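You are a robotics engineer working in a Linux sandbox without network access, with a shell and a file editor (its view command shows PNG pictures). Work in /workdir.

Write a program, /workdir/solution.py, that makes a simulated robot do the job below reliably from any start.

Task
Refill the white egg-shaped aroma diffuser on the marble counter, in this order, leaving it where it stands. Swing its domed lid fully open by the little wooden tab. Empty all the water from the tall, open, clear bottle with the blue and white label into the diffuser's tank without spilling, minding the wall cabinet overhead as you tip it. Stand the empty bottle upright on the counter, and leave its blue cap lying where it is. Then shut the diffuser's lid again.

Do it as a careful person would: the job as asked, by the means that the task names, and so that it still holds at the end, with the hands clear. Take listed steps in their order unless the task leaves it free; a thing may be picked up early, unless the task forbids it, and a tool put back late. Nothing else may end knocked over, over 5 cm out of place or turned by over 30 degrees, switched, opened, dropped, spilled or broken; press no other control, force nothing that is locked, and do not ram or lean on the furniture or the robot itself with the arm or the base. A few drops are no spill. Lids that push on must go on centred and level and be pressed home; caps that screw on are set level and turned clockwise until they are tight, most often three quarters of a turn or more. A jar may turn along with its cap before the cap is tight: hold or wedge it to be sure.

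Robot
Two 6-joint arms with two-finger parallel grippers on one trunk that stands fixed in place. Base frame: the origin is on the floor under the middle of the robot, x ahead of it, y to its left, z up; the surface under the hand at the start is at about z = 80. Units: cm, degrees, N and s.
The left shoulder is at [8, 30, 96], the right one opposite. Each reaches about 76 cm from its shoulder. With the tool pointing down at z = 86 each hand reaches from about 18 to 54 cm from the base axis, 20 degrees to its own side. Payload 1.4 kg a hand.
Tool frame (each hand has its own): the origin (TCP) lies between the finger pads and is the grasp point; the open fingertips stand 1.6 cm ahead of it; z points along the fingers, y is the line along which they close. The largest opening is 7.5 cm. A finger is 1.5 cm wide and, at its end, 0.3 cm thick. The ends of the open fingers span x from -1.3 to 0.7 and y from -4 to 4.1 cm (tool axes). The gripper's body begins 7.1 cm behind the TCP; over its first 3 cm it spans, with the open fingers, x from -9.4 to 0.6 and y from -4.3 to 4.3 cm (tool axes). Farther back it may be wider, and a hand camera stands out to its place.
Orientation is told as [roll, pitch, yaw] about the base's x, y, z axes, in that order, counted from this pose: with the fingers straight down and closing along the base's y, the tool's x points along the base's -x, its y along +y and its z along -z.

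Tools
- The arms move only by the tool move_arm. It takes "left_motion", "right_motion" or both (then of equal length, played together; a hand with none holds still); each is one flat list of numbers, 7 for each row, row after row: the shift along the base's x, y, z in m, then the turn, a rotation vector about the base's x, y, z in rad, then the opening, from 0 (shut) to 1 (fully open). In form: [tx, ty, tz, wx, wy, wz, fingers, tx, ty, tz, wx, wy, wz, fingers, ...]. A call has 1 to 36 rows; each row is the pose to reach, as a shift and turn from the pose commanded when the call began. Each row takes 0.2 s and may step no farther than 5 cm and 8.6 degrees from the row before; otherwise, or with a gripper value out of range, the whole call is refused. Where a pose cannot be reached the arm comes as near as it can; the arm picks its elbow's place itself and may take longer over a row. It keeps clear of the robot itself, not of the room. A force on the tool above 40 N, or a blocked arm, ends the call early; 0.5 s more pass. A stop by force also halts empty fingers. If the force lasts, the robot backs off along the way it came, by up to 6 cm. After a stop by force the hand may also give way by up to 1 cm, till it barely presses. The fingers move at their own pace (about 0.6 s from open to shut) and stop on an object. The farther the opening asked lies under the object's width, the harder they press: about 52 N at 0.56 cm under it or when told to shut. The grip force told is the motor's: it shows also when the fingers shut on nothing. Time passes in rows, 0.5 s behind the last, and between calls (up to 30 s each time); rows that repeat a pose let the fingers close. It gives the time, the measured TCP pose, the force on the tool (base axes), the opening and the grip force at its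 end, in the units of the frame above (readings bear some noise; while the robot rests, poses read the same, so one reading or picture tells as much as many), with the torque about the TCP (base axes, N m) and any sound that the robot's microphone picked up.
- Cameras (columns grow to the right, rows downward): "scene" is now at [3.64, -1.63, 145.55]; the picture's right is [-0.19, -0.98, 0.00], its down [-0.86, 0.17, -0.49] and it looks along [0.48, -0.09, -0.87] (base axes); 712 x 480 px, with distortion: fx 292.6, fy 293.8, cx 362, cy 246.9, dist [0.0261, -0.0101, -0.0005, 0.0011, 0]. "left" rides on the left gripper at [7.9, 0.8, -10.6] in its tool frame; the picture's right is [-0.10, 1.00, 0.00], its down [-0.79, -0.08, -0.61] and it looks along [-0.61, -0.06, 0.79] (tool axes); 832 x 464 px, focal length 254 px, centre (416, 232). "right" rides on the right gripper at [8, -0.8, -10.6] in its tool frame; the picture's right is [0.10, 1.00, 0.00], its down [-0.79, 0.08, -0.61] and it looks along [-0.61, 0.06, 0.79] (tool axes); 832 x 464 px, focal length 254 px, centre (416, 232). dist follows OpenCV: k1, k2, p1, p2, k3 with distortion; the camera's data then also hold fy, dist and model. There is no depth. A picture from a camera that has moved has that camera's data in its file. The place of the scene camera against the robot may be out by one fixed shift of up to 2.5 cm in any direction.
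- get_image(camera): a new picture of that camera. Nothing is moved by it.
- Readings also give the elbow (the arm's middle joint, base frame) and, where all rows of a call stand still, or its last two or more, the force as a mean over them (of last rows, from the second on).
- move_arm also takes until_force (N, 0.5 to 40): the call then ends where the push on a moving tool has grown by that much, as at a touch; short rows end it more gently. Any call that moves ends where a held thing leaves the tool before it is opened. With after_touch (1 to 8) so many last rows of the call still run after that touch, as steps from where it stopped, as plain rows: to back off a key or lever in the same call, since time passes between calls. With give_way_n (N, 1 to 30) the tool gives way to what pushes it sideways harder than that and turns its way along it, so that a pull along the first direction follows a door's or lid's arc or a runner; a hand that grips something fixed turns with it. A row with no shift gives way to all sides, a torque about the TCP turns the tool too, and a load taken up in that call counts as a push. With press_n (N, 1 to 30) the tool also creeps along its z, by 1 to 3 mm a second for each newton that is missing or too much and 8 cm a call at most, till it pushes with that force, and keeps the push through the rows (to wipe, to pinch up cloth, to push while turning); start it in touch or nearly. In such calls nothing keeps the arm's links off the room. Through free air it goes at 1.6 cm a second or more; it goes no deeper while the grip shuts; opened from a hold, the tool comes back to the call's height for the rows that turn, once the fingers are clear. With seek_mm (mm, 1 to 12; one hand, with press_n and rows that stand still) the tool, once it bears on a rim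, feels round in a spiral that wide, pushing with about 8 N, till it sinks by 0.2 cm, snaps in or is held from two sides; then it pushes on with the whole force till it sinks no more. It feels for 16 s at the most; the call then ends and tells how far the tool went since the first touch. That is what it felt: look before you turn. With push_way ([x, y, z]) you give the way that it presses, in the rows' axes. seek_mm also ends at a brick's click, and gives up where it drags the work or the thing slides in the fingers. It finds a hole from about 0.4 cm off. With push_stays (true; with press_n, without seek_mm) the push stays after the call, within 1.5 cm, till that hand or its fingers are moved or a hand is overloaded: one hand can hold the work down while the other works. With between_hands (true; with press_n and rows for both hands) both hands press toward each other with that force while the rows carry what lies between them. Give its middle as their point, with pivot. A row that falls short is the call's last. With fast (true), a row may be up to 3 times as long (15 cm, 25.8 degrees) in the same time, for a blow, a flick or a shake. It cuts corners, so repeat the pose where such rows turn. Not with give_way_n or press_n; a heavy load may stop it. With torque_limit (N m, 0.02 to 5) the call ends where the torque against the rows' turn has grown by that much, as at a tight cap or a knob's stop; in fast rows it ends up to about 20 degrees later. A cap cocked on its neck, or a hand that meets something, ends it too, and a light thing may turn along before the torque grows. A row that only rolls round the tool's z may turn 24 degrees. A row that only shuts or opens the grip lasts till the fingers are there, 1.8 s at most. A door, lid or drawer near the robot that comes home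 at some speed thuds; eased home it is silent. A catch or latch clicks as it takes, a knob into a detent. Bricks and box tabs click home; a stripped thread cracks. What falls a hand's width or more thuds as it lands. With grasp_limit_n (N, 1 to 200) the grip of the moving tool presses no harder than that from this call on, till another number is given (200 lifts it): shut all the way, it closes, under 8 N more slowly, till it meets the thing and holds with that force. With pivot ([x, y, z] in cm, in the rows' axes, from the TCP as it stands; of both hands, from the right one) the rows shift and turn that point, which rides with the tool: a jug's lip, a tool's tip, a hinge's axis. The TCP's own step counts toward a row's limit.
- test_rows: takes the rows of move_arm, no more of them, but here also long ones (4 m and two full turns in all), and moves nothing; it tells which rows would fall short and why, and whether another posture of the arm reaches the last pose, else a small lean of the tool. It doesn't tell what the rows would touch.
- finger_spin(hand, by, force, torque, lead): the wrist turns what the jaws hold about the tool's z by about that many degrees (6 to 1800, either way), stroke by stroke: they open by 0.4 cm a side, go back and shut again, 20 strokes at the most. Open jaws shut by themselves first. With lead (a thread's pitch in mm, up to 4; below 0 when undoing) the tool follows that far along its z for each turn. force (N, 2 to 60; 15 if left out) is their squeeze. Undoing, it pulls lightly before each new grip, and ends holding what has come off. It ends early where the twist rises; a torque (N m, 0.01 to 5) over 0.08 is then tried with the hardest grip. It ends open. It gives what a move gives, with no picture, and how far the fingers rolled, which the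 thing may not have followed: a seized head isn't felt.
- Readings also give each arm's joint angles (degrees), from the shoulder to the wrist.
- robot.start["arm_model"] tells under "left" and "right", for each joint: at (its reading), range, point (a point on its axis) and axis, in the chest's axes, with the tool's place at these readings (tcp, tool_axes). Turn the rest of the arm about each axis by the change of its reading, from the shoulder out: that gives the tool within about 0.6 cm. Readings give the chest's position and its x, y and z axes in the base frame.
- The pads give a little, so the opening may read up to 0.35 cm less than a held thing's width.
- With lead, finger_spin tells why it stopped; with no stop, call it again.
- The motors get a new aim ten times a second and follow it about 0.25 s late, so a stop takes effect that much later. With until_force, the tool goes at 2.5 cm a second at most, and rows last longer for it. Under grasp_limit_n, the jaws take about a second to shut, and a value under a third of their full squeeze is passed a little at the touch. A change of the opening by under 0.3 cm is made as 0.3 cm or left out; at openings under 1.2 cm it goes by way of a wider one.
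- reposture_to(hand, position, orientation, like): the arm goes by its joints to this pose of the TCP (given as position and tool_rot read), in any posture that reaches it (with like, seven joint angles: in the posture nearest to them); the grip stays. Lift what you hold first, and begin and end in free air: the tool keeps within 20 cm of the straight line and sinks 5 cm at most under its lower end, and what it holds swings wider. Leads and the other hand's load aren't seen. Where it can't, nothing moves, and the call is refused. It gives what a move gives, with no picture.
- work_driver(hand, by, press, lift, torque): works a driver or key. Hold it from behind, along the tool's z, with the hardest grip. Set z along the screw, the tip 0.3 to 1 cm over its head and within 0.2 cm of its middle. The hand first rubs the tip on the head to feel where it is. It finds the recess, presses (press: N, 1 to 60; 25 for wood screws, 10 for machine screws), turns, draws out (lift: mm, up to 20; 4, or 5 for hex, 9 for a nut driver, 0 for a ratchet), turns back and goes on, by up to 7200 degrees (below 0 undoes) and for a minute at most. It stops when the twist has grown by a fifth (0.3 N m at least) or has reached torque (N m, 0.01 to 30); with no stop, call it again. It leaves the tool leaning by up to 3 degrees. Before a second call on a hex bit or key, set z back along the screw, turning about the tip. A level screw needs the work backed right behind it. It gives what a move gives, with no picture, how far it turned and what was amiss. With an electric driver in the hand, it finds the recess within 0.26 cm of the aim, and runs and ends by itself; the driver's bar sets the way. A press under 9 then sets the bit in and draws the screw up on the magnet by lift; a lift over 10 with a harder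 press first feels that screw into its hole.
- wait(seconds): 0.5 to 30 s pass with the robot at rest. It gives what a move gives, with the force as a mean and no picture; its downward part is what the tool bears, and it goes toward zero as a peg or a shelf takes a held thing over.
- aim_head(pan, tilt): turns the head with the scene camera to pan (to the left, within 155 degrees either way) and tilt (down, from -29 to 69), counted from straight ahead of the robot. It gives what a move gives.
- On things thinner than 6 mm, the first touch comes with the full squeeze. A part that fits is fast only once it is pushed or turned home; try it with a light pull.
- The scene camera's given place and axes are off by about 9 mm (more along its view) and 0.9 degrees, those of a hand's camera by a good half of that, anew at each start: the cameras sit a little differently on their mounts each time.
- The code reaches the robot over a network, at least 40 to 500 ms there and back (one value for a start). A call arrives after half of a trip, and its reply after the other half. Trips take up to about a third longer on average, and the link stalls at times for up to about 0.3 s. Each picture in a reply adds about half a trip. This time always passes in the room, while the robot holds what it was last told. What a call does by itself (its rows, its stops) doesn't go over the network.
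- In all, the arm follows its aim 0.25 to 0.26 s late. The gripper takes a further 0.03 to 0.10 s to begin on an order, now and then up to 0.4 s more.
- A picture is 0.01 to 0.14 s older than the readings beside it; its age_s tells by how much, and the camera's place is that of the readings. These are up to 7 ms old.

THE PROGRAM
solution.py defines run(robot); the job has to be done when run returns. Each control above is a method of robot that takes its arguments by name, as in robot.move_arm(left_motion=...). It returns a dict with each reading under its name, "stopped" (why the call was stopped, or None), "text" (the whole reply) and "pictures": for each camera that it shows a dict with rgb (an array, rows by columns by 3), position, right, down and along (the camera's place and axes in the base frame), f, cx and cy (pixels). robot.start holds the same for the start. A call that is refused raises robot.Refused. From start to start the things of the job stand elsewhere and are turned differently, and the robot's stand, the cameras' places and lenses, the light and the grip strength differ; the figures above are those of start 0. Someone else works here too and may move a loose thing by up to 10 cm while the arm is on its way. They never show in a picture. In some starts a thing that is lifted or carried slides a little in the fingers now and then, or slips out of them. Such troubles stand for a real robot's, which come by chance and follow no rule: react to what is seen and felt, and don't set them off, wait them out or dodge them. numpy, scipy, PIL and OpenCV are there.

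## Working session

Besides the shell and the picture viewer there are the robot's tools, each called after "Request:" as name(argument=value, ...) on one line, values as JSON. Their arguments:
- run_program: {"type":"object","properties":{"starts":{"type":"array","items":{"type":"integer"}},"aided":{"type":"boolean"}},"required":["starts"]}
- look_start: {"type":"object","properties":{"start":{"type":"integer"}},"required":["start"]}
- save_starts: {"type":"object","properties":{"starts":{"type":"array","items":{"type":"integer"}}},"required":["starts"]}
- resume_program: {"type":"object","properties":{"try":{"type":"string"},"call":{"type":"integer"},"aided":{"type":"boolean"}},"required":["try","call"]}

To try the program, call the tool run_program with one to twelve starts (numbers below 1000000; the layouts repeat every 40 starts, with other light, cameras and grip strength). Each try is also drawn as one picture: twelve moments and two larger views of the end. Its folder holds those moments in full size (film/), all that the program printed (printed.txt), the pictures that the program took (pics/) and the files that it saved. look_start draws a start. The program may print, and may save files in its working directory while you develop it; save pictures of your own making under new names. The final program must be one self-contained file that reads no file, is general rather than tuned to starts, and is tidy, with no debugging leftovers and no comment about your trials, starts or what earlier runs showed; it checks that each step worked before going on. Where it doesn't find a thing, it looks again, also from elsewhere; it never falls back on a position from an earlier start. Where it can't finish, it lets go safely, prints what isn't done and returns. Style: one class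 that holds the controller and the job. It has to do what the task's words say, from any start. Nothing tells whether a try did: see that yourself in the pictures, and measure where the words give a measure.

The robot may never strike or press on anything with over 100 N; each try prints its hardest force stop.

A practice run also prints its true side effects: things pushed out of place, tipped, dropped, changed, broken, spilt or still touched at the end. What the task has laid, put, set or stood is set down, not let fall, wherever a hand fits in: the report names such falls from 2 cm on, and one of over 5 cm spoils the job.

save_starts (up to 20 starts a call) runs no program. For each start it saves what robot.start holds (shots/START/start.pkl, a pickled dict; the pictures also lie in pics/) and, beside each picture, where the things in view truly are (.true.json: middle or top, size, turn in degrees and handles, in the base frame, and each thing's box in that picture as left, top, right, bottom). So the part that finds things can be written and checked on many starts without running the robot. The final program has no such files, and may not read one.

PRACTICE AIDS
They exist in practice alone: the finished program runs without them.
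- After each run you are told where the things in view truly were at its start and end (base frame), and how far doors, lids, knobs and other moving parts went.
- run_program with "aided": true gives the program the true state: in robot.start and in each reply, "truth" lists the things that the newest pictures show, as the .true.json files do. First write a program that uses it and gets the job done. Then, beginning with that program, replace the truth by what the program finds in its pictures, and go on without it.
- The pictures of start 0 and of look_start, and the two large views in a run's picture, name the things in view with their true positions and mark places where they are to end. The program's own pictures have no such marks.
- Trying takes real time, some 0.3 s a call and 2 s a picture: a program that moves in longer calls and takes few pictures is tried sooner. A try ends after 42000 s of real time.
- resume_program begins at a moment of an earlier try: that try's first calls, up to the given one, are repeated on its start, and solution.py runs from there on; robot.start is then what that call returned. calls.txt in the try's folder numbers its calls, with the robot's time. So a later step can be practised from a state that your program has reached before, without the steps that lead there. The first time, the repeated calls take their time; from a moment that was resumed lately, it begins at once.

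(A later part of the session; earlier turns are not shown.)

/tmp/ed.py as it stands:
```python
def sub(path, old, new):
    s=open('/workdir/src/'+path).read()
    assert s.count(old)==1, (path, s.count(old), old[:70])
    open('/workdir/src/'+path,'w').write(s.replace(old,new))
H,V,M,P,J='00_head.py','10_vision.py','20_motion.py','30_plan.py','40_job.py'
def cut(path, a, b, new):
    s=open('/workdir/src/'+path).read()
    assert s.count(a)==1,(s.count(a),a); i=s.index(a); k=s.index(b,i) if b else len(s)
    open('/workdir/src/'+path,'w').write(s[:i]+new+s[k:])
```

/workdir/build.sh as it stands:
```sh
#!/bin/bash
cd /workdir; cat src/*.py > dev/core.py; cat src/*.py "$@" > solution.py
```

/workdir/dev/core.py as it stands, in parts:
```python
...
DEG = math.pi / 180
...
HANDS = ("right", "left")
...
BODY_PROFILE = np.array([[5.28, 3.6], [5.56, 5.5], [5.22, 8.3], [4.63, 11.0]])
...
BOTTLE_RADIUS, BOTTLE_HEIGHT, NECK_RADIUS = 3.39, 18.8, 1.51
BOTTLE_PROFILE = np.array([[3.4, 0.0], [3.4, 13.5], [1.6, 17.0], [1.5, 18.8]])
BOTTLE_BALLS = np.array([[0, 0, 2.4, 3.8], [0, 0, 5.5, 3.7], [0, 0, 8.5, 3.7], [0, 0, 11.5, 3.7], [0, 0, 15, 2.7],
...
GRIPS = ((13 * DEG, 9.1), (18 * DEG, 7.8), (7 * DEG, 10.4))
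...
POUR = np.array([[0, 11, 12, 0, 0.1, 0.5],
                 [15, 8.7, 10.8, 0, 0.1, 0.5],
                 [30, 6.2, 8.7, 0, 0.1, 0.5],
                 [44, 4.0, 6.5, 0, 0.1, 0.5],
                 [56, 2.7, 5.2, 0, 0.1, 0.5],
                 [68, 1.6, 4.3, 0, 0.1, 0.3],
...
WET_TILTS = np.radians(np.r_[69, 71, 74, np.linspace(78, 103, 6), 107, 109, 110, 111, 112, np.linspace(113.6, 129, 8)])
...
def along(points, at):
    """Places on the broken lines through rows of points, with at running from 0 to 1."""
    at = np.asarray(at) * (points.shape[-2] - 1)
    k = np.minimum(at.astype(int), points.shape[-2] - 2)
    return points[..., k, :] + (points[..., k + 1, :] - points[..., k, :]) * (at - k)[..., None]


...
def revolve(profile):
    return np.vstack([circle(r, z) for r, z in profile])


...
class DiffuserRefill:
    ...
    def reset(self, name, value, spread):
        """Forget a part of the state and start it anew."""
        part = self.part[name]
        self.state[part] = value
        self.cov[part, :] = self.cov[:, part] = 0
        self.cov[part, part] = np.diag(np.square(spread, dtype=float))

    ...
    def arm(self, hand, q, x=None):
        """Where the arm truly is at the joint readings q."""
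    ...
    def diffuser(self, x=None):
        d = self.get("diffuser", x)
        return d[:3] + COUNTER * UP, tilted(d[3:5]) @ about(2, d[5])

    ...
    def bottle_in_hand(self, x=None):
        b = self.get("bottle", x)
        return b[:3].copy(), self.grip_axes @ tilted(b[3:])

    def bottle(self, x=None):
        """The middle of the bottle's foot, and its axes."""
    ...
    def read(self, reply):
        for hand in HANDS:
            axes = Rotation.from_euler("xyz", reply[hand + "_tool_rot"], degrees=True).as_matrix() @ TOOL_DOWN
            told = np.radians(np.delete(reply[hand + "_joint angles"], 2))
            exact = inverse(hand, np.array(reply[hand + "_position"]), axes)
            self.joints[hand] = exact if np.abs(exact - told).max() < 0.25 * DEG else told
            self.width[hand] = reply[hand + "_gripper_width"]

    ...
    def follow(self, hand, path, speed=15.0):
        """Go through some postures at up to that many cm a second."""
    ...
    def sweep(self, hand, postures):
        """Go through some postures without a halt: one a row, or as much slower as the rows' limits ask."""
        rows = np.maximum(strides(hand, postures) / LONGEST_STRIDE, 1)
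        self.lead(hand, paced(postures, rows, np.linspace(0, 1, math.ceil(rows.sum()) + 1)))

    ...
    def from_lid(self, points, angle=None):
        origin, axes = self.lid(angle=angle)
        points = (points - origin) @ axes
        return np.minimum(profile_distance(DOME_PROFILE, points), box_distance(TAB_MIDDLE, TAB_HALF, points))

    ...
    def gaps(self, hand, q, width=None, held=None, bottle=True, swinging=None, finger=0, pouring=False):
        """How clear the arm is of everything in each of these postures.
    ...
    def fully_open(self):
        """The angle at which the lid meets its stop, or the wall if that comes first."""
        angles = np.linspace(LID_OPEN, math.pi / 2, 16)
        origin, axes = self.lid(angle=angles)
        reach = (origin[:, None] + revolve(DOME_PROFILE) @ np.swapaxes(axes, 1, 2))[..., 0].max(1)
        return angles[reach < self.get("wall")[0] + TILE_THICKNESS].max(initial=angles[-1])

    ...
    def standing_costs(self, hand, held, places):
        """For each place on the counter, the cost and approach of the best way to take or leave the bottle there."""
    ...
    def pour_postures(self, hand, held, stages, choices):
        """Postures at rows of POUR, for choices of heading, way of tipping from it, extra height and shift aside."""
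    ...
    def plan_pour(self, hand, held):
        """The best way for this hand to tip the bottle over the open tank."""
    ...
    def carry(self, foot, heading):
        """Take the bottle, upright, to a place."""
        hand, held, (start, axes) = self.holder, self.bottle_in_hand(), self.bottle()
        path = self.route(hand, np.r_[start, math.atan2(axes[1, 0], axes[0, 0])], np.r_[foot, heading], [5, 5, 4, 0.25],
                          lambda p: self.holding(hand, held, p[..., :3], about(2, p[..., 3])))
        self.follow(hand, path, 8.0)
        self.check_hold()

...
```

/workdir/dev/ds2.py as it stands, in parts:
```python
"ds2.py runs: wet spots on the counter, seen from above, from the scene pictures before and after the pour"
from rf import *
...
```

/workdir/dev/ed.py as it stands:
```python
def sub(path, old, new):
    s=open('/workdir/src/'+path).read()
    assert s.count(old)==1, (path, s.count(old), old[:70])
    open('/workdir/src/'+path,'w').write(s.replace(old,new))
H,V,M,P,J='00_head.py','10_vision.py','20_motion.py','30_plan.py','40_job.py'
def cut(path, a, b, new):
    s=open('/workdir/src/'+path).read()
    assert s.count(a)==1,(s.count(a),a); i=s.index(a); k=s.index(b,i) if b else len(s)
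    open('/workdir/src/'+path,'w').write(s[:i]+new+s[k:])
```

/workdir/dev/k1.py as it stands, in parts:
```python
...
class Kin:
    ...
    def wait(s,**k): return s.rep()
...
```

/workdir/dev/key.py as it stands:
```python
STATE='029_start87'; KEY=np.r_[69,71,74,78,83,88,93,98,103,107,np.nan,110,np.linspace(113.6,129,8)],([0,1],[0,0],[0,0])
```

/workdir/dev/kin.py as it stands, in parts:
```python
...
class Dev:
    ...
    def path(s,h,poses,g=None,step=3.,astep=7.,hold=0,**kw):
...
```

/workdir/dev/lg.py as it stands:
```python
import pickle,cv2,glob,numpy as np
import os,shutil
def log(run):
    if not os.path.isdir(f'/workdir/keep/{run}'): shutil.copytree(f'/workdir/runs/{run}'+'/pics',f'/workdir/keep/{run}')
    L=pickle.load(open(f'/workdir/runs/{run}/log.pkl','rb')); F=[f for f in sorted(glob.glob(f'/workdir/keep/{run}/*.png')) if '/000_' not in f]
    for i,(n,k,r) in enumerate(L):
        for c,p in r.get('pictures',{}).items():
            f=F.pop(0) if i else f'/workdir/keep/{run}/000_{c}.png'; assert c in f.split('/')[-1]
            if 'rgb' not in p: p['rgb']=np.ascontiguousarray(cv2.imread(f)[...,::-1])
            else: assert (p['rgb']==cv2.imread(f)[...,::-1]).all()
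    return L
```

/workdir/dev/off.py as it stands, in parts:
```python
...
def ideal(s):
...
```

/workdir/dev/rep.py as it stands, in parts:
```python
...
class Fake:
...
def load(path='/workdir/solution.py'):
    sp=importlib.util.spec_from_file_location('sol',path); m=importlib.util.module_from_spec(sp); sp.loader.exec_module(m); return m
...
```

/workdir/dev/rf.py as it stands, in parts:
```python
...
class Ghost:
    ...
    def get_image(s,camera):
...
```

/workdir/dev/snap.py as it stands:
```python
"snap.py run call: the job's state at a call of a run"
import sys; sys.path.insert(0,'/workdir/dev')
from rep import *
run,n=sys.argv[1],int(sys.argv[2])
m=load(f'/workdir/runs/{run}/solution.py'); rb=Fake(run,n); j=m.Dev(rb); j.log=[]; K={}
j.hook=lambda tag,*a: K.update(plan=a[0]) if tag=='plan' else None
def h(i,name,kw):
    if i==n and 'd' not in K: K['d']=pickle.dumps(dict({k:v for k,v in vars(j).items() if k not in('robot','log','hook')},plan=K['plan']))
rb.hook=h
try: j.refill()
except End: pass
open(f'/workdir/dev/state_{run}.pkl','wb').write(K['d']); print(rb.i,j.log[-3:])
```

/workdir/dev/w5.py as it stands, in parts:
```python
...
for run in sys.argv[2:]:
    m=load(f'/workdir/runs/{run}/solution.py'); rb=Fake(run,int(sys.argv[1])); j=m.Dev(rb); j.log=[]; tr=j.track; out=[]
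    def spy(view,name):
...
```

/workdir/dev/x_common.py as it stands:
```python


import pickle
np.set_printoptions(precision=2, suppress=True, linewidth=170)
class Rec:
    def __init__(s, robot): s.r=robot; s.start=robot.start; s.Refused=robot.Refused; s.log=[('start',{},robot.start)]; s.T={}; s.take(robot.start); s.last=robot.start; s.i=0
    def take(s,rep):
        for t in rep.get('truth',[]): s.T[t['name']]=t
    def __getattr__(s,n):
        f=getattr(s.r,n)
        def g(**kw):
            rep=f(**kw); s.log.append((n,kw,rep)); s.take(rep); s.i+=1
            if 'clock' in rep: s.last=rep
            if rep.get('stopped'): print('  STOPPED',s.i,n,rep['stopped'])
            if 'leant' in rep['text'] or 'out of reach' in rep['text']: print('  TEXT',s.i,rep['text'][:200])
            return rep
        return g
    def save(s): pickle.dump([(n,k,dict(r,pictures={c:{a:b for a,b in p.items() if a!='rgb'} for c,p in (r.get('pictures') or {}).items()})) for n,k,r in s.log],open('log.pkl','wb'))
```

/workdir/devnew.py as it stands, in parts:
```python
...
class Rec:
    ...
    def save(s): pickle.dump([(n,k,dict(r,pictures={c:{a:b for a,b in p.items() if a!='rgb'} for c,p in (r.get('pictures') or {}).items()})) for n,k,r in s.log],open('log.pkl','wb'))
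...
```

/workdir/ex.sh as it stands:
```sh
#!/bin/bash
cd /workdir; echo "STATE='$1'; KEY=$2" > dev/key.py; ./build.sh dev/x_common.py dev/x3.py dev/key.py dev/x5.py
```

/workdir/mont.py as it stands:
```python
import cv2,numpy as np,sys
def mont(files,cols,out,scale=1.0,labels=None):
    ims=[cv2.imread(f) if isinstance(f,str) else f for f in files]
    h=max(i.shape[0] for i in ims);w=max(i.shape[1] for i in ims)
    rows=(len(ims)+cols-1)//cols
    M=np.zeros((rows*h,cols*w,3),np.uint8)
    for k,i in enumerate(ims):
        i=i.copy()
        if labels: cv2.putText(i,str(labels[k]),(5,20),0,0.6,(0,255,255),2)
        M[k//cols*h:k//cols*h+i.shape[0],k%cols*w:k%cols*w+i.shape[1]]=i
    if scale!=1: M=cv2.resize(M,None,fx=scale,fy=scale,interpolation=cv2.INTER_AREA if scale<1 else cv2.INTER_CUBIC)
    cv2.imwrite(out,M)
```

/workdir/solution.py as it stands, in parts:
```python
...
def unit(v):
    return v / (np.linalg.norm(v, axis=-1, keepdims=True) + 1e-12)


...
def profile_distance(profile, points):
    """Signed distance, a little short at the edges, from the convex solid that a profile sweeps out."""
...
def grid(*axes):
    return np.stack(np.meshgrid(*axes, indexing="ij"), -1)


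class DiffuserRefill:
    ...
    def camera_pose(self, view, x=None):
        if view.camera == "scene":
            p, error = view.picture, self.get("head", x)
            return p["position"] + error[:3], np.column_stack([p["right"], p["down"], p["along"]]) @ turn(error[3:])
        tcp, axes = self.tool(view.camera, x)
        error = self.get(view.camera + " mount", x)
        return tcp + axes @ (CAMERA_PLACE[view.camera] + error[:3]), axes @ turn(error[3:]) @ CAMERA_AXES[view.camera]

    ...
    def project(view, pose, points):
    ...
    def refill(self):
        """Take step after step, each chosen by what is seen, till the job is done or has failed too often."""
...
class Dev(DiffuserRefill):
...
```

View /workdir/v/a.png

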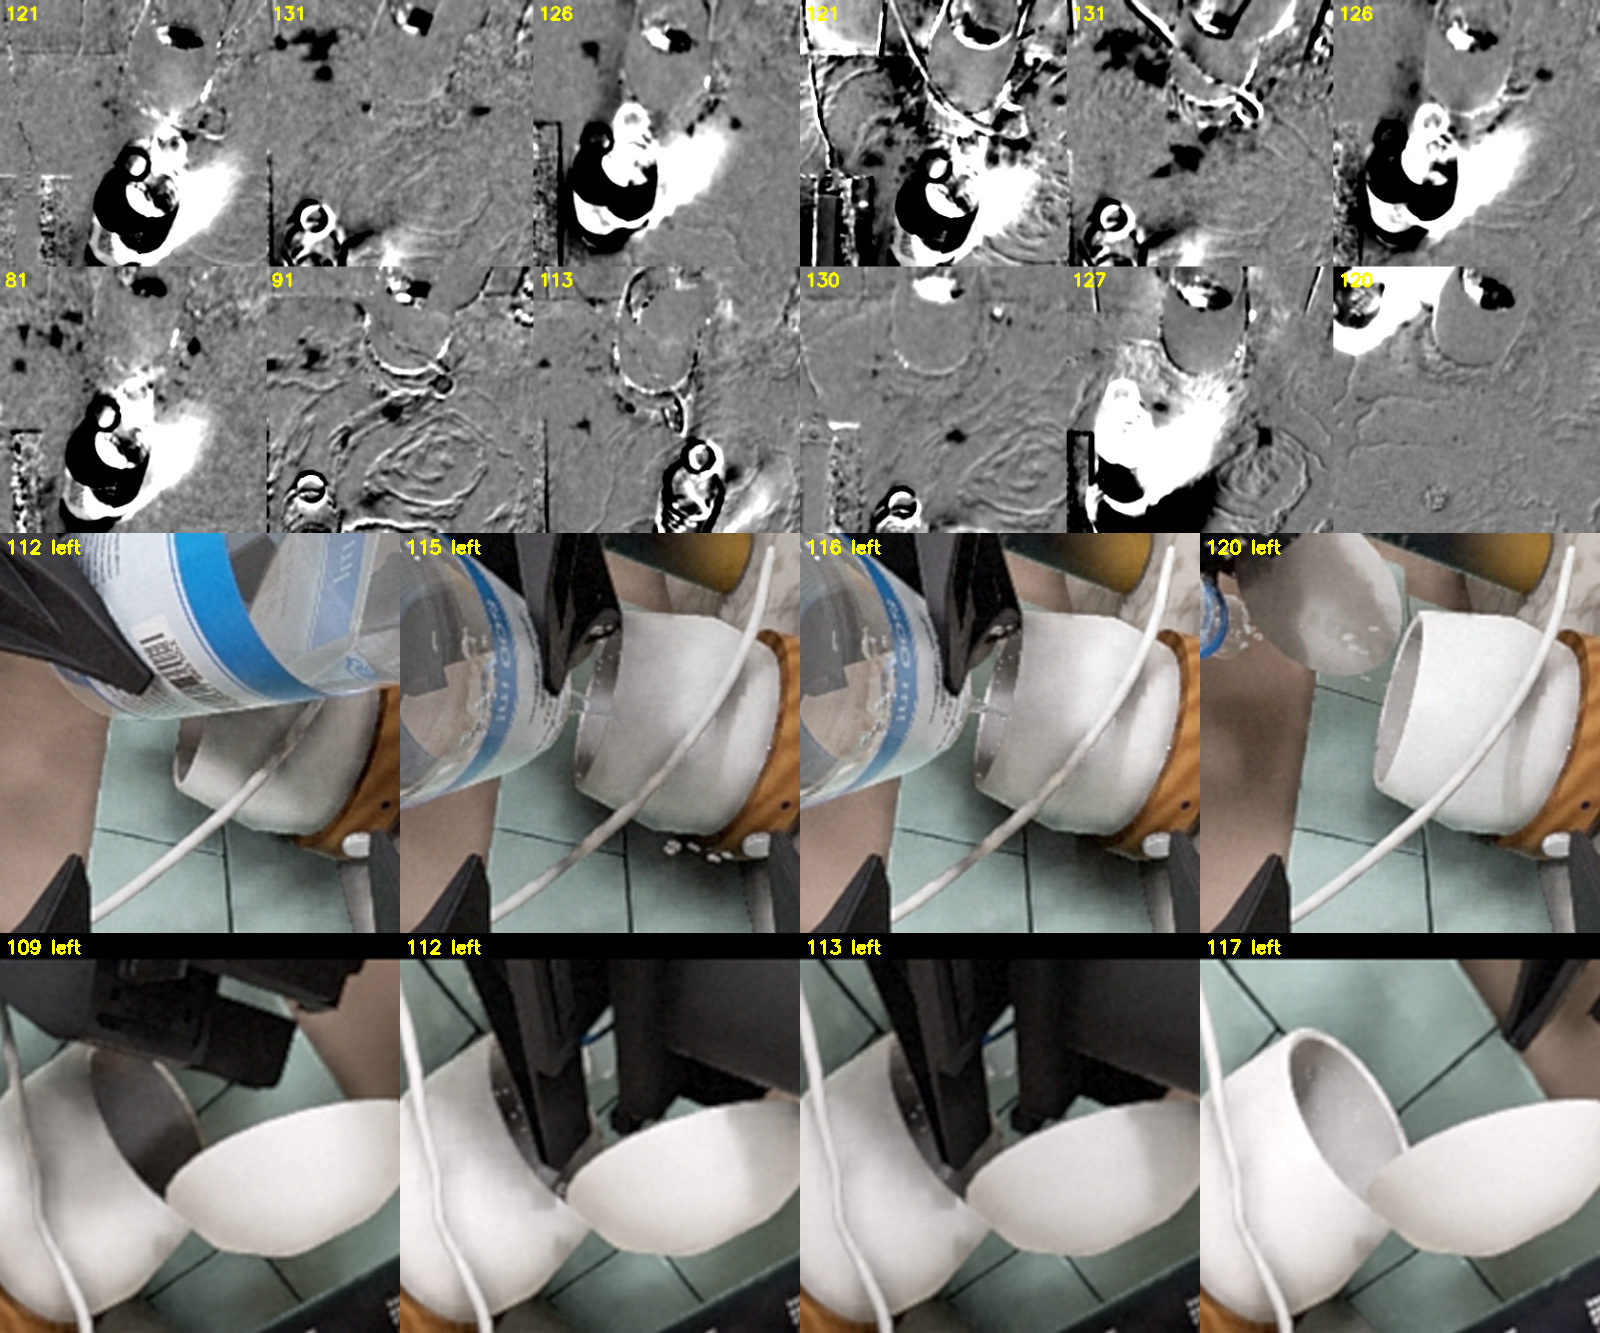

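```bash
cd /workdir/dev && cat off.py | head -30; cat > fine.py <<'E'
"fine clearance of hand and bottle from the tank's wall and lid along the planned pour"
from off import *
def hand_points(half=3.25):
    P=[]
    for z in np.r_[np.linspace(1.6,-5,23),-5.5,-6]:
        x0=np.interp(-z,[-1.6,2.4,4,5],[-.5,-4.2,-6.2,-9.2]); t=np.interp(-z,[-1.6,1,3,5.2],[.15,.55,1.3,2.5])
        for x in np.linspace(x0,.8,2+int(3*(.8-x0))):
            for y in (half,half+t/2,half+t): P+=[[x,y,z],[x,-y,z]]
    P+=[[x,y,z] for x in np.linspace(-9.2,.6,25) for y in np.linspace(-4.5,4.5,19) for z in (-6,-7.1,-8.3)]
    P+=[[-4.4+2.8*np.cos(a),2.8*np.sin(a),z] for a in np.arange(0,6.28,.3) for z in np.arange(-19.5,-8,.7)]
    return np.array(P)
HP=hand_points(); zz=np.linspace(3,18.8,33); BP=revolve(np.column_stack([np.interp(zz,*BOTTLE_PROFILE.T[::-1]),zz]))
def shell(j,P):
    o,A=j.diffuser(); b=(P-o)@A; r=np.hypot(b[:,0],b[:,1]); z=b[:,2]
    zs=np.linspace(5.5,11,23); rs=np.interp(zs,*BODY_PROFILE.T[::-1])-.15
    return (np.hypot(r[:,None]-rs,z[:,None]-zs).min(1)-.15)
def fine(j,h,held,plan,T,relief=0.):
    at=np.interp(T,POUR[:,0],np.linspace(0,1,len(POUR))); S=along(POUR,at); S[:,2]-=relief; out=[]
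    for q in j.pour_postures(h,held,S,along(plan.choices,at)):
        a=j.arm(h,q); H=a.tcp+HP@a.axes.T; B=a.tcp+(held[0]+BP@held[1].T)@a.axes.T
        out.append([shell(j,H).min(),shell(j,B).min(),min(j.from_lid(H).min(),j.from_lid(B).min()),j.gaps(h,q,width=2*BOTTLE_RADIUS,held=held,pouring=True),q[2]/DEG])
    return np.array(out).T
T=np.radians([68,80,86,92,97,102,107,110,115,120,129])
if __name__=='__main__':
  for s in map(int,sys.argv[1:]):
    j,_=ideal(s); j.reset('lid',j.fully_open(),[1]); best=(1e9,)
    for h in HANDS:
        for g,held in enumerate(map(j.held_by,GRIPS)):
            c=j.standing_costs(h,held,j.bottle()[0][None,:2])[0][0]
            if c+1<best[0]:
                p=j.plan_pour(h,held); best=min(best,(c+p.cost,h,g,held,p))
    c,h,g,held,p=best; F=fine(j,h,held,p,T)
    print('%2d %s g%d %.1f'%(s,h[0],g,p.cost),'side %3.0f'%(p.choices[8,1]/DEG),'extra',p.choices[[7,8,9,11],2].round(1),' '.join('%s %4.1f@%3.0f'%(n,f.min(),T[f.argmin()]/DEG) for n,f in zip(('hand','bot','lid','ball','elb'),F)),flush=True)
E
(python fine.py $(seq 0 19) > /tmp/f1 &  python fine.py $(seq 20 39) > /tmp/f2; wait); cat /tmp/f1 /tmp/f2
```

```text
import sys,pickle,json,time; sys.path.insert(0,'/workdir/dev'); sys.path.insert(0,'/workdir')
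from core import *
from mont import mont
DiffuserRefill.note=lambda *a:None
np.set_printoptions(precision=2,suppress=True,linewidth=170)
def truth(s):
    T={}
    for c in ['scene','left','right']:
        for t in json.load(open(f'/workdir/shots/{s}/pics/000_{c}.true.json'))['things']: T.setdefault(t['name'],t)
    return T
def job(s):
    st=pickle.load(open(f'/workdir/shots/{s}/start.pkl','rb')); return DiffuserRefill(SimpleNamespace(start=st)),st
def overlay(j,v,r,sc=1):
    im=cv2.resize(np.ascontiguousarray(v.picture['rgb'][...,::-1]),None,fx=sc,fy=sc,interpolation=cv2.INTER_CUBIC)
    for u,g in zip(j.drawn(v,r.model,r.state),r.good): cv2.circle(im,tuple(((u+.5)*sc-.5).round().astype(int).tolist()),1,(0,255,0) if g else (0,0,255),-1)
    return im
def wrap(a): return (a+180)%360-180
def ideal(s):
    "a job whose state is the truth, with the clutter from the truth"
    from scipy.ndimage import distance_transform_edt as edt
    j,st=job(s); T=truth(s); D=T['aroma diffuser']; B=T['distilled water bottle']
    m=np.array(T['distilled water bottle cap']['centre'][:2])-[33,-20]
    j.reset('diffuser',[*D['centre'][:2],0,0,0,(D['yaw']-90)*DEG],[1]*6); j.reset('bottle',[*B['centre'][:2],0,0,0],[1]*5); j.reset('wall',80+m[0],[1]); j.side_wall=-54+m[1]
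    P=grid(*[np.arange(n) for n in MAP_SIZE])+MAP_CORNER-[m[0],m[1],80]; occ=np.zeros(MAP_SIZE,bool)
    for x,y,r,h in ((50,-46.5,3.6,21.5),(70,-33.5,2.8,22.5),(66,-45.5,4.6,17),(33,-20,2,2),(58.5,41.5,11,10)): occ|=(np.hypot(P[...,0]-x,P[...,1]-y)<=r)&(P[...,2]<=h)
    occ|=(np.abs(P[...,0]-47)<=15)&(np.abs(P[...,1]-6.5)<=6)&(P[...,2]<=1); occ|=(np.abs(P[...,0]-47)<=14)&(np.abs(P[...,1]-6.5)<=2.5)&(P[...,2]<=8)
    occ|=box_distance([80,6.5,22],PLUGS_HALF,P)<0
    j.clutter=np.minimum(edt(~occ)-0.4,j.from_cords(np.array([80+m[0],6.5+m[1],102]),P+[m[0],m[1],80]))
    for h in HANDS: j.joints[h]=REST.copy()
    return j,T
 0 r g0 0.6 side -40 extra [0.  0.  0.1 0.4] hand  2.2@115 bot  0.6@ 80 lid  2.1@115 ball  1.7@107 elb 61.2@129
 1 r g1 3.5 side -58 extra [0.2 0.2 1.  4. ] hand  0.3@102 bot  0.9@ 92 lid -0.4@ 92 ball -0.5@ 92 elb 45.5@129
 2 r g0 0.7 side -40 extra [0.1 0.2 0.4 1.7] hand  2.5@102 bot  0.6@ 80 lid  1.9@129 ball  1.6@115 elb 92.0@ 97
 3 r g0 0.4 side -30 extra [0. 0. 0. 0.] hand  2.7@129 bot  0.6@ 80 lid  2.3@129 ball  2.3@129 elb 79.3@129
 4 r g0 1.1 side -49 extra [0.1 0.2 0.5 1.8] hand  1.6@102 bot  0.6@ 80 lid  1.9@129 ball  0.9@ 92 elb 36.9@ 92
 5 r g0 1.8 side  54 extra [0.  0.1 0.5 2.5] hand  1.1@102 bot  0.6@ 80 lid  1.1@ 92 ball -0.5@102 elb 38.4@129
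 6 r g0 1.6 side -30 extra [0.1 0.2 0.5 2.6] hand  3.4@102 bot  0.8@ 80 lid  0.9@120 ball  0.5@120 elb 42.9@129
 7 r g0 2.6 side  70 extra [0.4 0.4 0.7 2.3] hand  0.7@102 bot  1.0@ 80 lid  1.3@ 92 ball -0.1@ 92 elb 44.8@ 92
 8 r g0 0.5 side -30 extra [0. 0. 0. 0.] hand  2.7@129 bot  0.6@ 80 lid  2.1@129 ball  1.9@ 68 elb 44.6@ 97
 9 r g0 0.4 side  30 extra [0. 0. 0. 0.] hand  3.0@120 bot  0.6@ 80 lid  2.3@129 ball  2.4@129 elb 58.4@120
10 r g0 2.5 side  60 extra [0.2 0.  0.2 2.3] hand  0.6@102 bot  0.9@ 92 lid  1.2@129 ball -0.2@102 elb 37.1@129
11 r g1 4.0 side -47 extra [0.3 0.3 1.1 4. ] hand  1.2@ 92 bot  1.0@ 92 lid -0.3@ 92 ball -0.5@102 elb 42.2@129
12 r g1 2.9 side  20 extra [0. 0. 0. 1.] hand  3.4@107 bot  0.7@ 92 lid  0.2@ 92 ball  0.3@ 68 elb 42.4@115
13 r g0 1.0 side -50 extra [0.1 0.2 0.4 0.8] hand  1.6@102 bot  0.6@ 80 lid  2.0@129 ball  1.0@102 elb 42.3@ 92
14 r g0 0.4 side -30 extra [0. 0. 0. 0.] hand  3.0@120 bot  0.6@ 80 lid  2.1@129 ball  2.3@129 elb 74.6@107
15 r g1 1.0 side -40 extra [0.1 0.2 0.4 1.1] hand  1.8@ 92 bot  0.6@ 80 lid  2.0@129 ball  1.0@129 elb 41.1@129
16 r g0 2.2 side  57 extra [0.1 0.4 0.8 2.9] hand  1.2@102 bot  0.6@ 80 lid  0.3@ 92 ball -0.1@115 elb 31.9@ 92
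17 r g0 1.0 side  41 extra [0.  0.2 0.6 2.3] hand  2.2@107 bot  0.6@ 80 lid  2.0@129 ball  0.7@107 elb 71.6@107
18 r g0 1.8 side  60 extra [0.4 0.5 0.7 1.5] hand  0.8@ 97 bot  1.0@ 80 lid  1.3@129 ball  0.3@102 elb 37.2@129
19 r g1 2.5 side  31 extra [0.5 0.2 0.5 2.3] hand  2.1@ 92 bot  1.2@ 92 lid  0.1@ 92 ball -0.4@ 92 elb 46.8@129
20 r g0 0.9 side  50 extra [0.1 0.2 0.4 0.8] hand  1.6@102 bot  0.7@ 80 lid  1.7@129 ball  1.0@102 elb 44.6@129
21 r g0 0.8 side -48 extra [0.1 0.3 0.5 1.3] hand  1.7@110 bot  0.6@ 80 lid  2.1@115 ball  1.2@102 elb 49.4@ 97
22 r g0 0.6 side -40 extra [0.  0.1 0.2 0.6] hand  2.4@107 bot  0.6@ 80 lid  2.3@129 ball  1.8@102 elb 45.8@107
23 r g0 0.7 side  41 extra [0.1 0.2 0.4 1.1] hand  2.2@115 bot  0.6@ 80 lid  1.7@129 ball  0.9@110 elb 84.1@107
24 r g1 2.4 side  50 extra [0.  0.  0.  2.2] hand  0.7@ 92 bot  0.7@ 92 lid  0.2@ 80 ball -1.4@ 86 elb 40.9@129
25 r g1 2.6 side  42 extra [0.1 0.5 1.3 3.9] hand  1.9@102 bot  0.6@ 80 lid  0.7@ 92 ball -0.4@107 elb 43.8@ 92
26 r g0 0.4 side -30 extra [0. 0. 0. 0.] hand  3.0@120 bot  0.6@ 80 lid  2.4@129 ball  2.4@129 elb 96.3@129
27 r g1 2.9 side -21 extra [0.5 0.1 0.1 1.1] hand  3.4@110 bot  1.2@ 92 lid -0.1@102 ball -0.1@102 elb 44.6@129
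28 r g0 2.8 side -50 extra [0.2 0.  0.2 2.3] hand  1.4@107 bot  0.9@ 92 lid  0.5@115 ball -0.3@110 elb 37.0@129
29 r g0 2.1 side  60 extra [0.4 0.4 0.5 1.7] hand  0.9@ 92 bot  0.9@ 80 lid  0.9@ 92 ball -0.0@107 elb 40.1@ 97
30 r g0 0.6 side  40 extra [0.  0.1 0.2 0.6] hand  2.3@110 bot  0.6@ 80 lid  1.4@129 ball  1.8@102 elb 102.4@107
31 r g0 0.5 side -30 extra [0. 0. 0. 0.] hand  2.7@129 bot  0.6@ 80 lid  2.1@129 ball  1.8@ 68 elb 47.1@ 97
32 l g0 1.9 side  60 extra [0.4 0.5 0.7 1.5] hand  0.8@ 97 bot  1.0@ 80 lid  3.6@129 ball  0.3@102 elb 34.7@129
33 r g1 5.6 side -32 extra [1.1 0.3 0.3 1.9] hand  2.4@102 bot  1.7@102 lid -0.1@102 ball -0.6@ 97 elb 31.3@129
34 r g0 0.6 side -40 extra [0.  0.1 0.3 1. ] hand  2.3@107 bot  0.6@ 80 lid  1.9@129 ball  1.4@ 68 elb 43.8@ 97
35 r g0 0.8 side -50 extra [0.1 0.3 0.5 1.3] hand  1.5@102 bot  0.7@ 80 lid  1.9@129 ball  1.0@ 92 elb 52.4@120
36 r g0 0.9 side  50 extra [0.1 0.2 0.5 1.2] hand  1.5@102 bot  0.7@ 80 lid  1.6@129 ball  1.0@ 92 elb 44.3@129
37 r g0 0.5 side -40 extra [0.  0.1 0.2 0.6] hand  2.3@110 bot  0.6@ 80 lid  2.9@129 ball  1.8@102 elb 53.4@129
38 r g1 1.5 side -20 extra [0.1 0.2 0.5 2.6] hand  3.7@102 bot  0.9@ 92 lid  0.9@ 92 ball  0.7@110 elb 41.7@ 86
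39 r g0 0.9 side  40 extra [0.1 0.2 0.4 1.7] hand  2.4@102 bot  0.6@ 80 lid  2.0@129 ball  1.0@107 elb 84.6@102
```

```bash
cd /workdir/dev && cat rep.py && cat > fill.py <<'E'
"fill.py run: the water's edge for several fills over the hand picture at 44 and 68 deg"
import sys; sys.path.insert(0,'/workdir/dev')
from rep import *
import cv2
for run in sys.argv[1:]:
    m=load(f'/workdir/runs/{run}/solution.py'); rb=Fake(run,1e9); j=m.Dev(rb); j.log=[]; K={}
    def hook(tag,*a):
        if tag=='track' and a[1]=='bottle' and a[0].camera==j.holder: K['v']=a[0]
        if tag=='pour' and a[1]>60:
            v=K['v']; f,A=j.bottle(); up=A[2].copy(); t=np.radians(rb.T['distilled water bottle']['tilt']); up[:2]*=np.sin(t)/np.hypot(*up[:2]); up[2]=np.cos(t)
            G=m.grid(*[np.arange(-3.3,3.31,.1)]*2,np.arange(.25,18,.1)).reshape(-1,3); G=G[m.profile_distance(m.BOTTLE_PROFILE,G)<-.12]; H=np.sort(G@up)
            e=m.unit(up*[1,1,0]); s=np.cross(e,m.UP); a_=np.linspace(-4,4,300)
            P=a_[::-1,None,None]*e+a_[None,:,None]*s+[0,0,.25]
            u=j.project(v,j.camera_pose(v),f+P@A.T).astype(np.float32); im=cv2.remap(np.ascontiguousarray(v.picture['rgb'][...,::-1]),u,None,cv2.INTER_CUBIC)
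            im=np.clip((im-np.median(im[100:200,100:200]))*2.+128,0,255).astype('uint8')
            for V in (60,90,120,150,180):
                y=int(150-(H[V*1000]-.25*up[2])/np.sin(t)*37.5); cv2.line(im,(0,y),(50,y),(0,0,255)); cv2.line(im,(260,y),(300,y),(0,0,255)); cv2.putText(im,str(V),(0,y-2),0,.4,(0,0,255))
            cv2.imwrite(f'/tmp/fill_{run}.png',im); raise End
    j.hook=hook
    try: j.refill()
    except End: pass
E
(python fill.py 034_start121 034_start131 029_start81 029_start82 029_start85 >/dev/null & python fill.py 034_start126 029_start91 029_start113 029_start96 029_start108 > /dev/null; wait); python -c "
import glob,cv2,sys; sys.path.insert(0,'..'); from mont import mont
F=sorted(glob.glob('/tmp/fill_*.png')); mont([cv2.imread(f) for f in F],5,'../v/a.png',1,[f[19:-4] for f in F]); print(len(F))"
```

```text
"replay a run's log through the solution.py that made it (or the present one)"
import sys,pickle,importlib.util,numpy as np,cv2
sys.path.insert(0,'/workdir'); from mont import mont; from lg import log
np.set_printoptions(precision=2,suppress=True,linewidth=170)
class End(Exception): pass
class Fake:
    Refused=type('Refused',(Exception,),{})
    def __init__(s,run,upto=1e9): s.L=log(run); s.start=s.L[0][2]; s.i=0; s.upto=upto; s.T={}; s.take(s.start); s.hook=None
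    def take(s,rep):
        for t in rep.get('truth',[]): s.T[t['name']]=t
    def save(s): pass
    def __getattr__(s,n):
        def g(**kw):
            if s.hook: s.hook(s.i,n,kw)
            s.i+=1
            if s.i>=min(len(s.L),s.upto+1): raise End
            m,k,r=s.L[s.i]
            if m!=n: print('DIVERGED at',s.i,m,n); raise End
            s.take(r); return r
        return g
def load(path='/workdir/solution.py'):
    sp=importlib.util.spec_from_file_location('sol',path); m=importlib.util.module_from_spec(sp); sp.loader.exec_module(m); return m
def overlay(j,v,r,sc=1):
    im=cv2.resize(np.ascontiguousarray(v.picture['rgb'][...,::-1]),None,fx=sc,fy=sc,interpolation=cv2.INTER_CUBIC)
    for u,g in zip(j.drawn(v,r.model,r.state),r.good): cv2.circle(im,tuple(((u+.5)*sc-.5).round().astype(int).tolist()),1,(0,255,0) if g else (0,0,255),-1)
    return im
10
```

View /workdir/v/a.png

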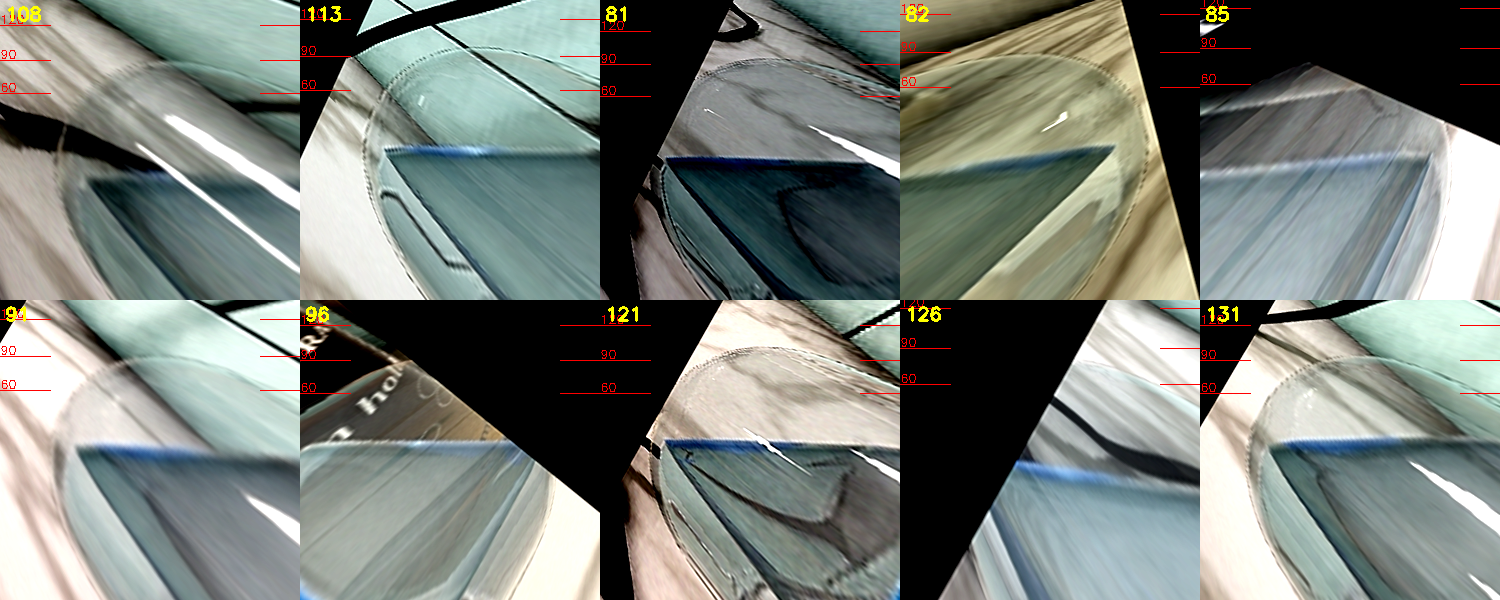

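```bash
cd /workdir && grep -n "BOTTLE_PROFILE" src/*.py | cut -c1-170 && cd dev && python - <<'E'
from ed import *
sub(H,"[[3.4, 0.0], [3.4, 13.5], [1.6, 17.0], [1.5, 18.8]]","[[3.4, 0.0], [3.4, 13.5], [1.5, 18.8]]")
E
python snap.py 034_start131 104 | cut -c1-300
cat > x8.py <<'E'
def run(robot):
    rb=Rec(robot); j=Dev(rb); j.log=[]; vars(j).update(pickle.load(open('/workdir/dev/state_%s.pkl'%STATE,'rb'))); j.read(robot.start); h=j.holder
    T,(at_,farther,lower)=KEY; T=np.radians(T) if T else WET_TILTS
    def postures(tilts):
        at=np.interp(tilts,POUR[:,0],np.linspace(0,1,len(POUR))); S=along(POUR,at)
        S[:,1]-=np.interp(tilts,np.radians(at_),farther); S[:,2]-=np.interp(tilts,np.radians(at_),lower)
        return j.pour_postures(h,j.bottle_in_hand(),S,along(j.plan.choices,at))
    j.sweep(h,postures(T)); j.read(rb.wait(seconds=2))
    j.follow(h,postures(np.linspace(T[-1],0,41)),12.0)
    f,A=j.bottle(); j.check_hold=lambda:True; j.carry(np.array([38,-30,92.]),0.3)
    rb.get_image(camera='scene'); rb.get_image(camera=h)
    rb.save()
E
cd ..; sed -i 's/x5.py/x8.py/' ex.sh; ./ex.sh 034_start131 'None,([68,93,107],[0,.8,.8],[0,0,.5])'; python -c "import solution"
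```

```text
src/00_head.py:84:BOTTLE_PROFILE = np.array([[3.4, 0.0], [3.4, 13.5], [1.6, 17.0], [1.5, 18.8]])
src/10_vision.py:254:        keep &= (profile_distance(BOTTLE_PROFILE, local["bottle"]).min(1) > 0.2) | (model.frame == "bottle")
src/10_vision.py:550:                 ("bottle", BOTTLE_PROFILE))
src/30_plan.py:37:        return profile_distance(BOTTLE_PROFILE, (points - foot) @ axes)
107 ['[102] track scene diffuser 18/21 NO', '[103] track left diffuser 53/61 ', '[104] pour r 68 lid 105.0 /104 D [65.8, -13.9, 85.5] 0 / [ 66.6 -13.8] B [63.0, -3.8, 94.9] 68 / [63.3 -3.6 95.4] 68 w 6.34 miss [0.3 0.  0.2] sag1.7 ']
```

Request:
resume_program(try="034_start131", call=104, aided=true)

```text
start 131: the program ran to its end; ended at 194 s after 7 calls; force stops 0; side effects: water bottle is still touched; picture: runs/035_start131/film.png
truly, at the start (base frame, cm): aroma diffuser lid middle [65.9, -13.8, 92.0], turned to -0.0 degrees (shut 0.0, open 105.0); distilled water bottle middle [36.1, -1.0, 89.4], turned 8.0 degrees; aroma diffuser middle [65.8, -13.9, 85.5], turned 126.0 degrees; body lotion bottle middle [45.0, -41.5, 88.7], turned -100.0 degrees; body lotion bottle pump middle [44.2, -41.4, 99.7], slid to -0.0 (shut 0.0, open 1.4); straightener arm middle [40.2, 11.5, 85.1], turned to 9.0 degrees (shut 0.0, open 9.0); hair straightener middle [42.3, 11.5, 82.1], turned -90.0 degrees; distilled water bottle cap middle [28.0, -15.0, 80.8], turned 90.0 degrees; heat mat middle [42.0, 11.5, 80.2], turned -90.0 degrees; hair dryer middle [53.5, 46.5, 83.4], turned -99.0 degrees; make-up brush middle [59.8, -41.7, 87.4], turned -169.0 degrees; straightener key middle [53.0, 11.5, 84.1], slid to -0.0 (shut 0.0, open 0.3); brush pot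 middle [61.0, -40.5, 84.8], turned 90.0 degrees; pegs drawer middle [42.0, -26.5, 63.9], slid to 0.0 (shut 0.0, open 39.0); hair spray can middle [65.0, -28.5, 89.8], turned -95.0 degrees; face cloths drawer middle [42.0, 23.5, 63.9], slid to 0.0 (shut 0.0, open 39.0)
truly, at the end (base frame, cm): aroma diffuser lid middle [60.2, -18.1, 95.6], turned to 105.0 degrees (shut 0.0, open 105.0); distilled water bottle middle [37.9, -29.8, 102.3], turned -58.0 degrees; aroma diffuser middle [65.7, -13.9, 85.5], turned 127.0 degrees; body lotion bottle pump middle [44.2, -41.4, 99.7], slid to -0.0 (shut 0.0, open 1.4); body lotion bottle middle [45.0, -41.5, 88.7], turned -100.0 degrees; make-up brush middle [61.0, -37.7, 88.4], turned 85.0 degrees; distilled water bottle cap middle [28.0, -15.0, 80.8], turned 90.0 degrees; hair spray can cap middle [65.0, -28.5, 100.0], turned -95.0 degrees; make-up brush middle [59.8, -41.7, 87.4], turned -169.0 degrees; hair spray can middle [65.0, -28.5, 89.8], turned -95.0 degrees; make-up brush middle [62.4, -41.1, 87.4], turned -35.0 degrees; brush pot middle [61.0, -40.5, 84.8], turned 90.0 degrees; straightener arm middle [40.2, 11.5, 85.1], turned to 9.0 degrees (shut 0.0, open 9.0); hair straightener middle [42.3, 11.5, 82.1], turned -90.0 degrees; heat mat middle [42.0, 11.5, 80.2], turned -90.0 degrees; hair dryer middle [53.5, 46.5, 83.4], turned -99.0 degrees
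truly, parts that move: aroma diffuser lid turns from 0 (shut) to 105 (open) degrees: -0 at the start, -0 to 105 on the way, 105 at the end; body lotion bottle pump slides from 0 (shut) to 14 (open) mm: -0 at the start, -0 to -0 on the way, -0 at the end; straightener arm turns from 0 (shut) to 9 (open) degrees: 9 at the start, 9 to 9 on the way, 9 at the end; straightener key slides from 0 (shut) to 3 (open) mm: -0 at the start, -0 to -0 on the way, -0 at the end; pegs drawer slides from 0 (shut) to 390 (open) mm: 0 at the start, 0 to 0 on the way, 0 at the end; face cloths drawer slides from 0 (shut) to 390 (open) mm: 0 at the start, 0 to 0 on the way, 0 at the end; hair dryer switch turns from 0 (shut) to 50 (open) degrees: -0 at the start, -0 to -0 on the way, -0 at the end; aroma diffuser key slides from 0 (shut) to 3 (open) mm: -0 at the start, -0 to -0 on the way, -0 at the end
```

```bash
cd /workdir/dev && cat > ds3.py <<'E'
"ds3.py base call runs: wet spots after resumed pours"
import ds2,sys
from ds2 import *
base,call=sys.argv[1],int(sys.argv[2]); old=pair
def pair(run):
    if run[:3] in('033','034'): return old(run)
    L=log(run); return log(base)[call][2]['pictures']['scene'],[r['pictures']['scene'] for n,k,r in L if n=='get_image' and k['camera']=='scene'][-1]
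sys.argv=sys.argv[2:]
s=open('ds2.py').read(); exec(s[s.index("if __name__"):].replace("run[9:]","run[:3]"))
E
python ds3.py 034_start131 73 033_start131 034_start131 035_start131 && cd .. && ./ex.sh 034_start131 'None,([68,93,107],[0,-1.2,-1.2],[0,0,.5])'
```

```text
(no output)
```

View /workdir/v/a.png

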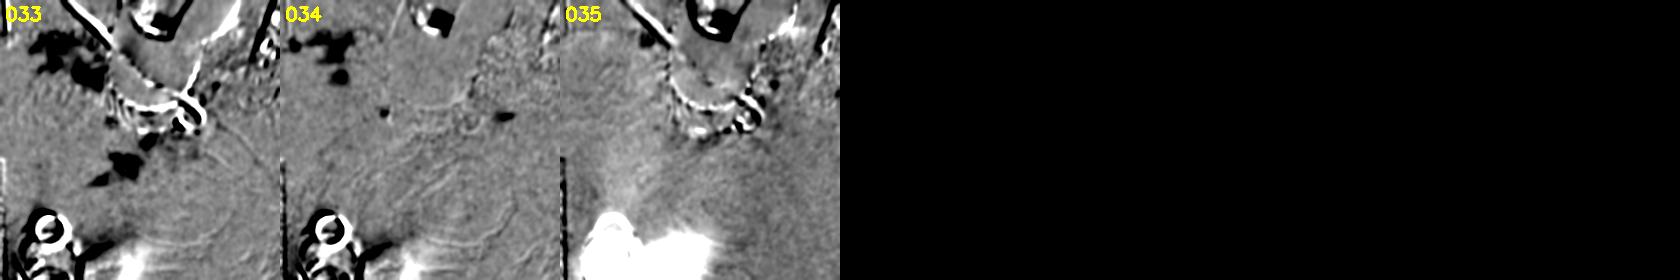

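```bash
cd /workdir && sed -i 's/T,(at_,farther,lower)=KEY/T,(at_,farther,lower,aside)=KEY/; s/S,along(j.plan.choices,at))/S,along(j.plan.choices,at)+np.outer(np.interp(tilts,np.radians(at_),aside),[0,0,0,1]))/' dev/x8.py && ./ex.sh 034_start131 'None,([68,93,107],[0,1.9,1.9],[0,0,.3],[0,.6,.6])' && python -c "import solution"
```

```text
(no output)
```

Request:
resume_program(try="034_start131", call=104, aided=true)

```text
start 131: the program crashed; ended at 169 s after 1 calls; force stops 0; side effects: water bottle tipped; water bottle is still touched; picture: runs/036_start131/film.png
truly, at the start (base frame, cm): aroma diffuser lid middle [65.9, -13.8, 92.0], turned to -0.0 degrees (shut 0.0, open 105.0); distilled water bottle middle [36.1, -1.0, 89.4], turned 8.0 degrees; aroma diffuser middle [65.8, -13.9, 85.5], turned 126.0 degrees; body lotion bottle middle [45.0, -41.5, 88.7], turned -100.0 degrees; body lotion bottle pump middle [44.2, -41.4, 99.7], slid to -0.0 (shut 0.0, open 1.4); straightener arm middle [40.2, 11.5, 85.1], turned to 9.0 degrees (shut 0.0, open 9.0); hair straightener middle [42.3, 11.5, 82.1], turned -90.0 degrees; distilled water bottle cap middle [28.0, -15.0, 80.8], turned 90.0 degrees; heat mat middle [42.0, 11.5, 80.2], turned -90.0 degrees; hair dryer middle [53.5, 46.5, 83.4], turned -99.0 degrees; make-up brush middle [59.8, -41.7, 87.4], turned -169.0 degrees; straightener key middle [53.0, 11.5, 84.1], slid to -0.0 (shut 0.0, open 0.3); brush pot middle [61.0, -40.5, 84.8], turned 90.0 degrees; pegs drawer middle [42.0, -26.5, 63.9], slid to 0.0 (shut 0.0, open 39.0); hair spray can middle [65.0, -28.5, 89.8], turned -95.0 degrees; face cloths drawer middle [42.0, 23.5, 63.9], slid to 0.0 (shut 0.0, open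 39.0)
truly, at the end (base frame, cm): aroma diffuser lid middle [60.2, -17.9, 95.6], turned to 105.0 degrees (shut 0.0, open 105.0); distilled water bottle middle [63.0, -3.8, 94.9], turned -124.0 degrees; aroma diffuser middle [65.8, -13.9, 85.5], turned 126.0 degrees; aroma diffuser cord middle [64.5, -6.5, 90.1]; aroma diffuser plug middle [72.6, 8.5, 102.2], turned -90.0 degrees; hair straightener cord middle [67.2, 13.5, 86.8]; straightener key middle [53.0, 11.5, 84.1], slid to -0.0 (shut 0.0, open 0.3); hair straightener plug middle [72.6, 14.5, 102.2], turned -90.0 degrees; hair spray can middle [65.0, -28.5, 89.8], turned -95.0 degrees; hair straightener middle [42.3, 11.5, 82.1], turned -90.0 degrees; hair spray can cap middle [65.0, -28.5, 100.0], turned -95.0 degrees; straightener arm middle [40.2, 11.5, 85.1], turned to 9.0 degrees (shut 0.0, open 9.0); heat mat middle [42.0, 11.5, 80.2], turned -90.0 degrees; make-up brush middle [61.0, -37.7, 88.4], turned 85.0 degrees; hair dryer middle [53.5, 46.5, 83.4], turned -99.0 degrees; distilled water bottle cap middle [28.0, -15.0, 80.8], turned 90.0 degrees
truly, parts that move: aroma diffuser lid turns from 0 (shut) to 105 (open) degrees: -0 at the start, -0 to 105 on the way, 105 at the end; body lotion bottle pump slides from 0 (shut) to 14 (open) mm: -0 at the start, -0 to -0 on the way, -0 at the end; straightener arm turns from 0 (shut) to 9 (open) degrees: 9 at the start, 9 to 9 on the way, 9 at the end; straightener key slides from 0 (shut) to 3 (open) mm: -0 at the start, -0 to -0 on the way, -0 at the end; pegs drawer slides from 0 (shut) to 390 (open) mm: 0 at the start, 0 to 0 on the way, 0 at the end; face cloths drawer slides from 0 (shut) to 390 (open) mm: 0 at the start, 0 to 0 on the way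, 0 at the end
Traceback (most recent call last):
  File "solution.py", line 1673, in run
    j.sweep(h,postures(T)); j.read(rb.wait(seconds=2))
    ~~~~~~~^^^^^^^^^^^^^^^
  File "solution.py", line 981, in sweep
    self.lead(hand, paced(postures, rows, np.linspace(0, 1, math.ceil(rows.sum()) + 1)))
    ~~~~~~~~~^^^^^^^^^^^^^^^^^^^^^^^^^^^^^^^^^^^^^^^^^^^^^^^^^^^^^^^^^^^^^^^^^^^^^^^^^^^
  File "solution.py", line 959, in lead
    if not self.send(hand, np.array([(self.command[hand] + rows[0]) / 2] + rows)):
           ~~~~~~~~~^^^^^^^^^^^^^^^^^^^^^^^^^^^^^^^^^^^^^^^^^^^^^^^^^^^^^^^^^^^^^
  File "solution.py", line 942, in send
    reply = self.robot.move_arm(**{hand + "_motion": rows[:count].ravel().tolist()}, **options)
  File "solution.py", line 1634, in g
    rep=f(**kw); s.log.append((n,kw,rep)); s.take(rep); s.i+=1
Refused: row 22 steps farther than a row can; nothing moved
```

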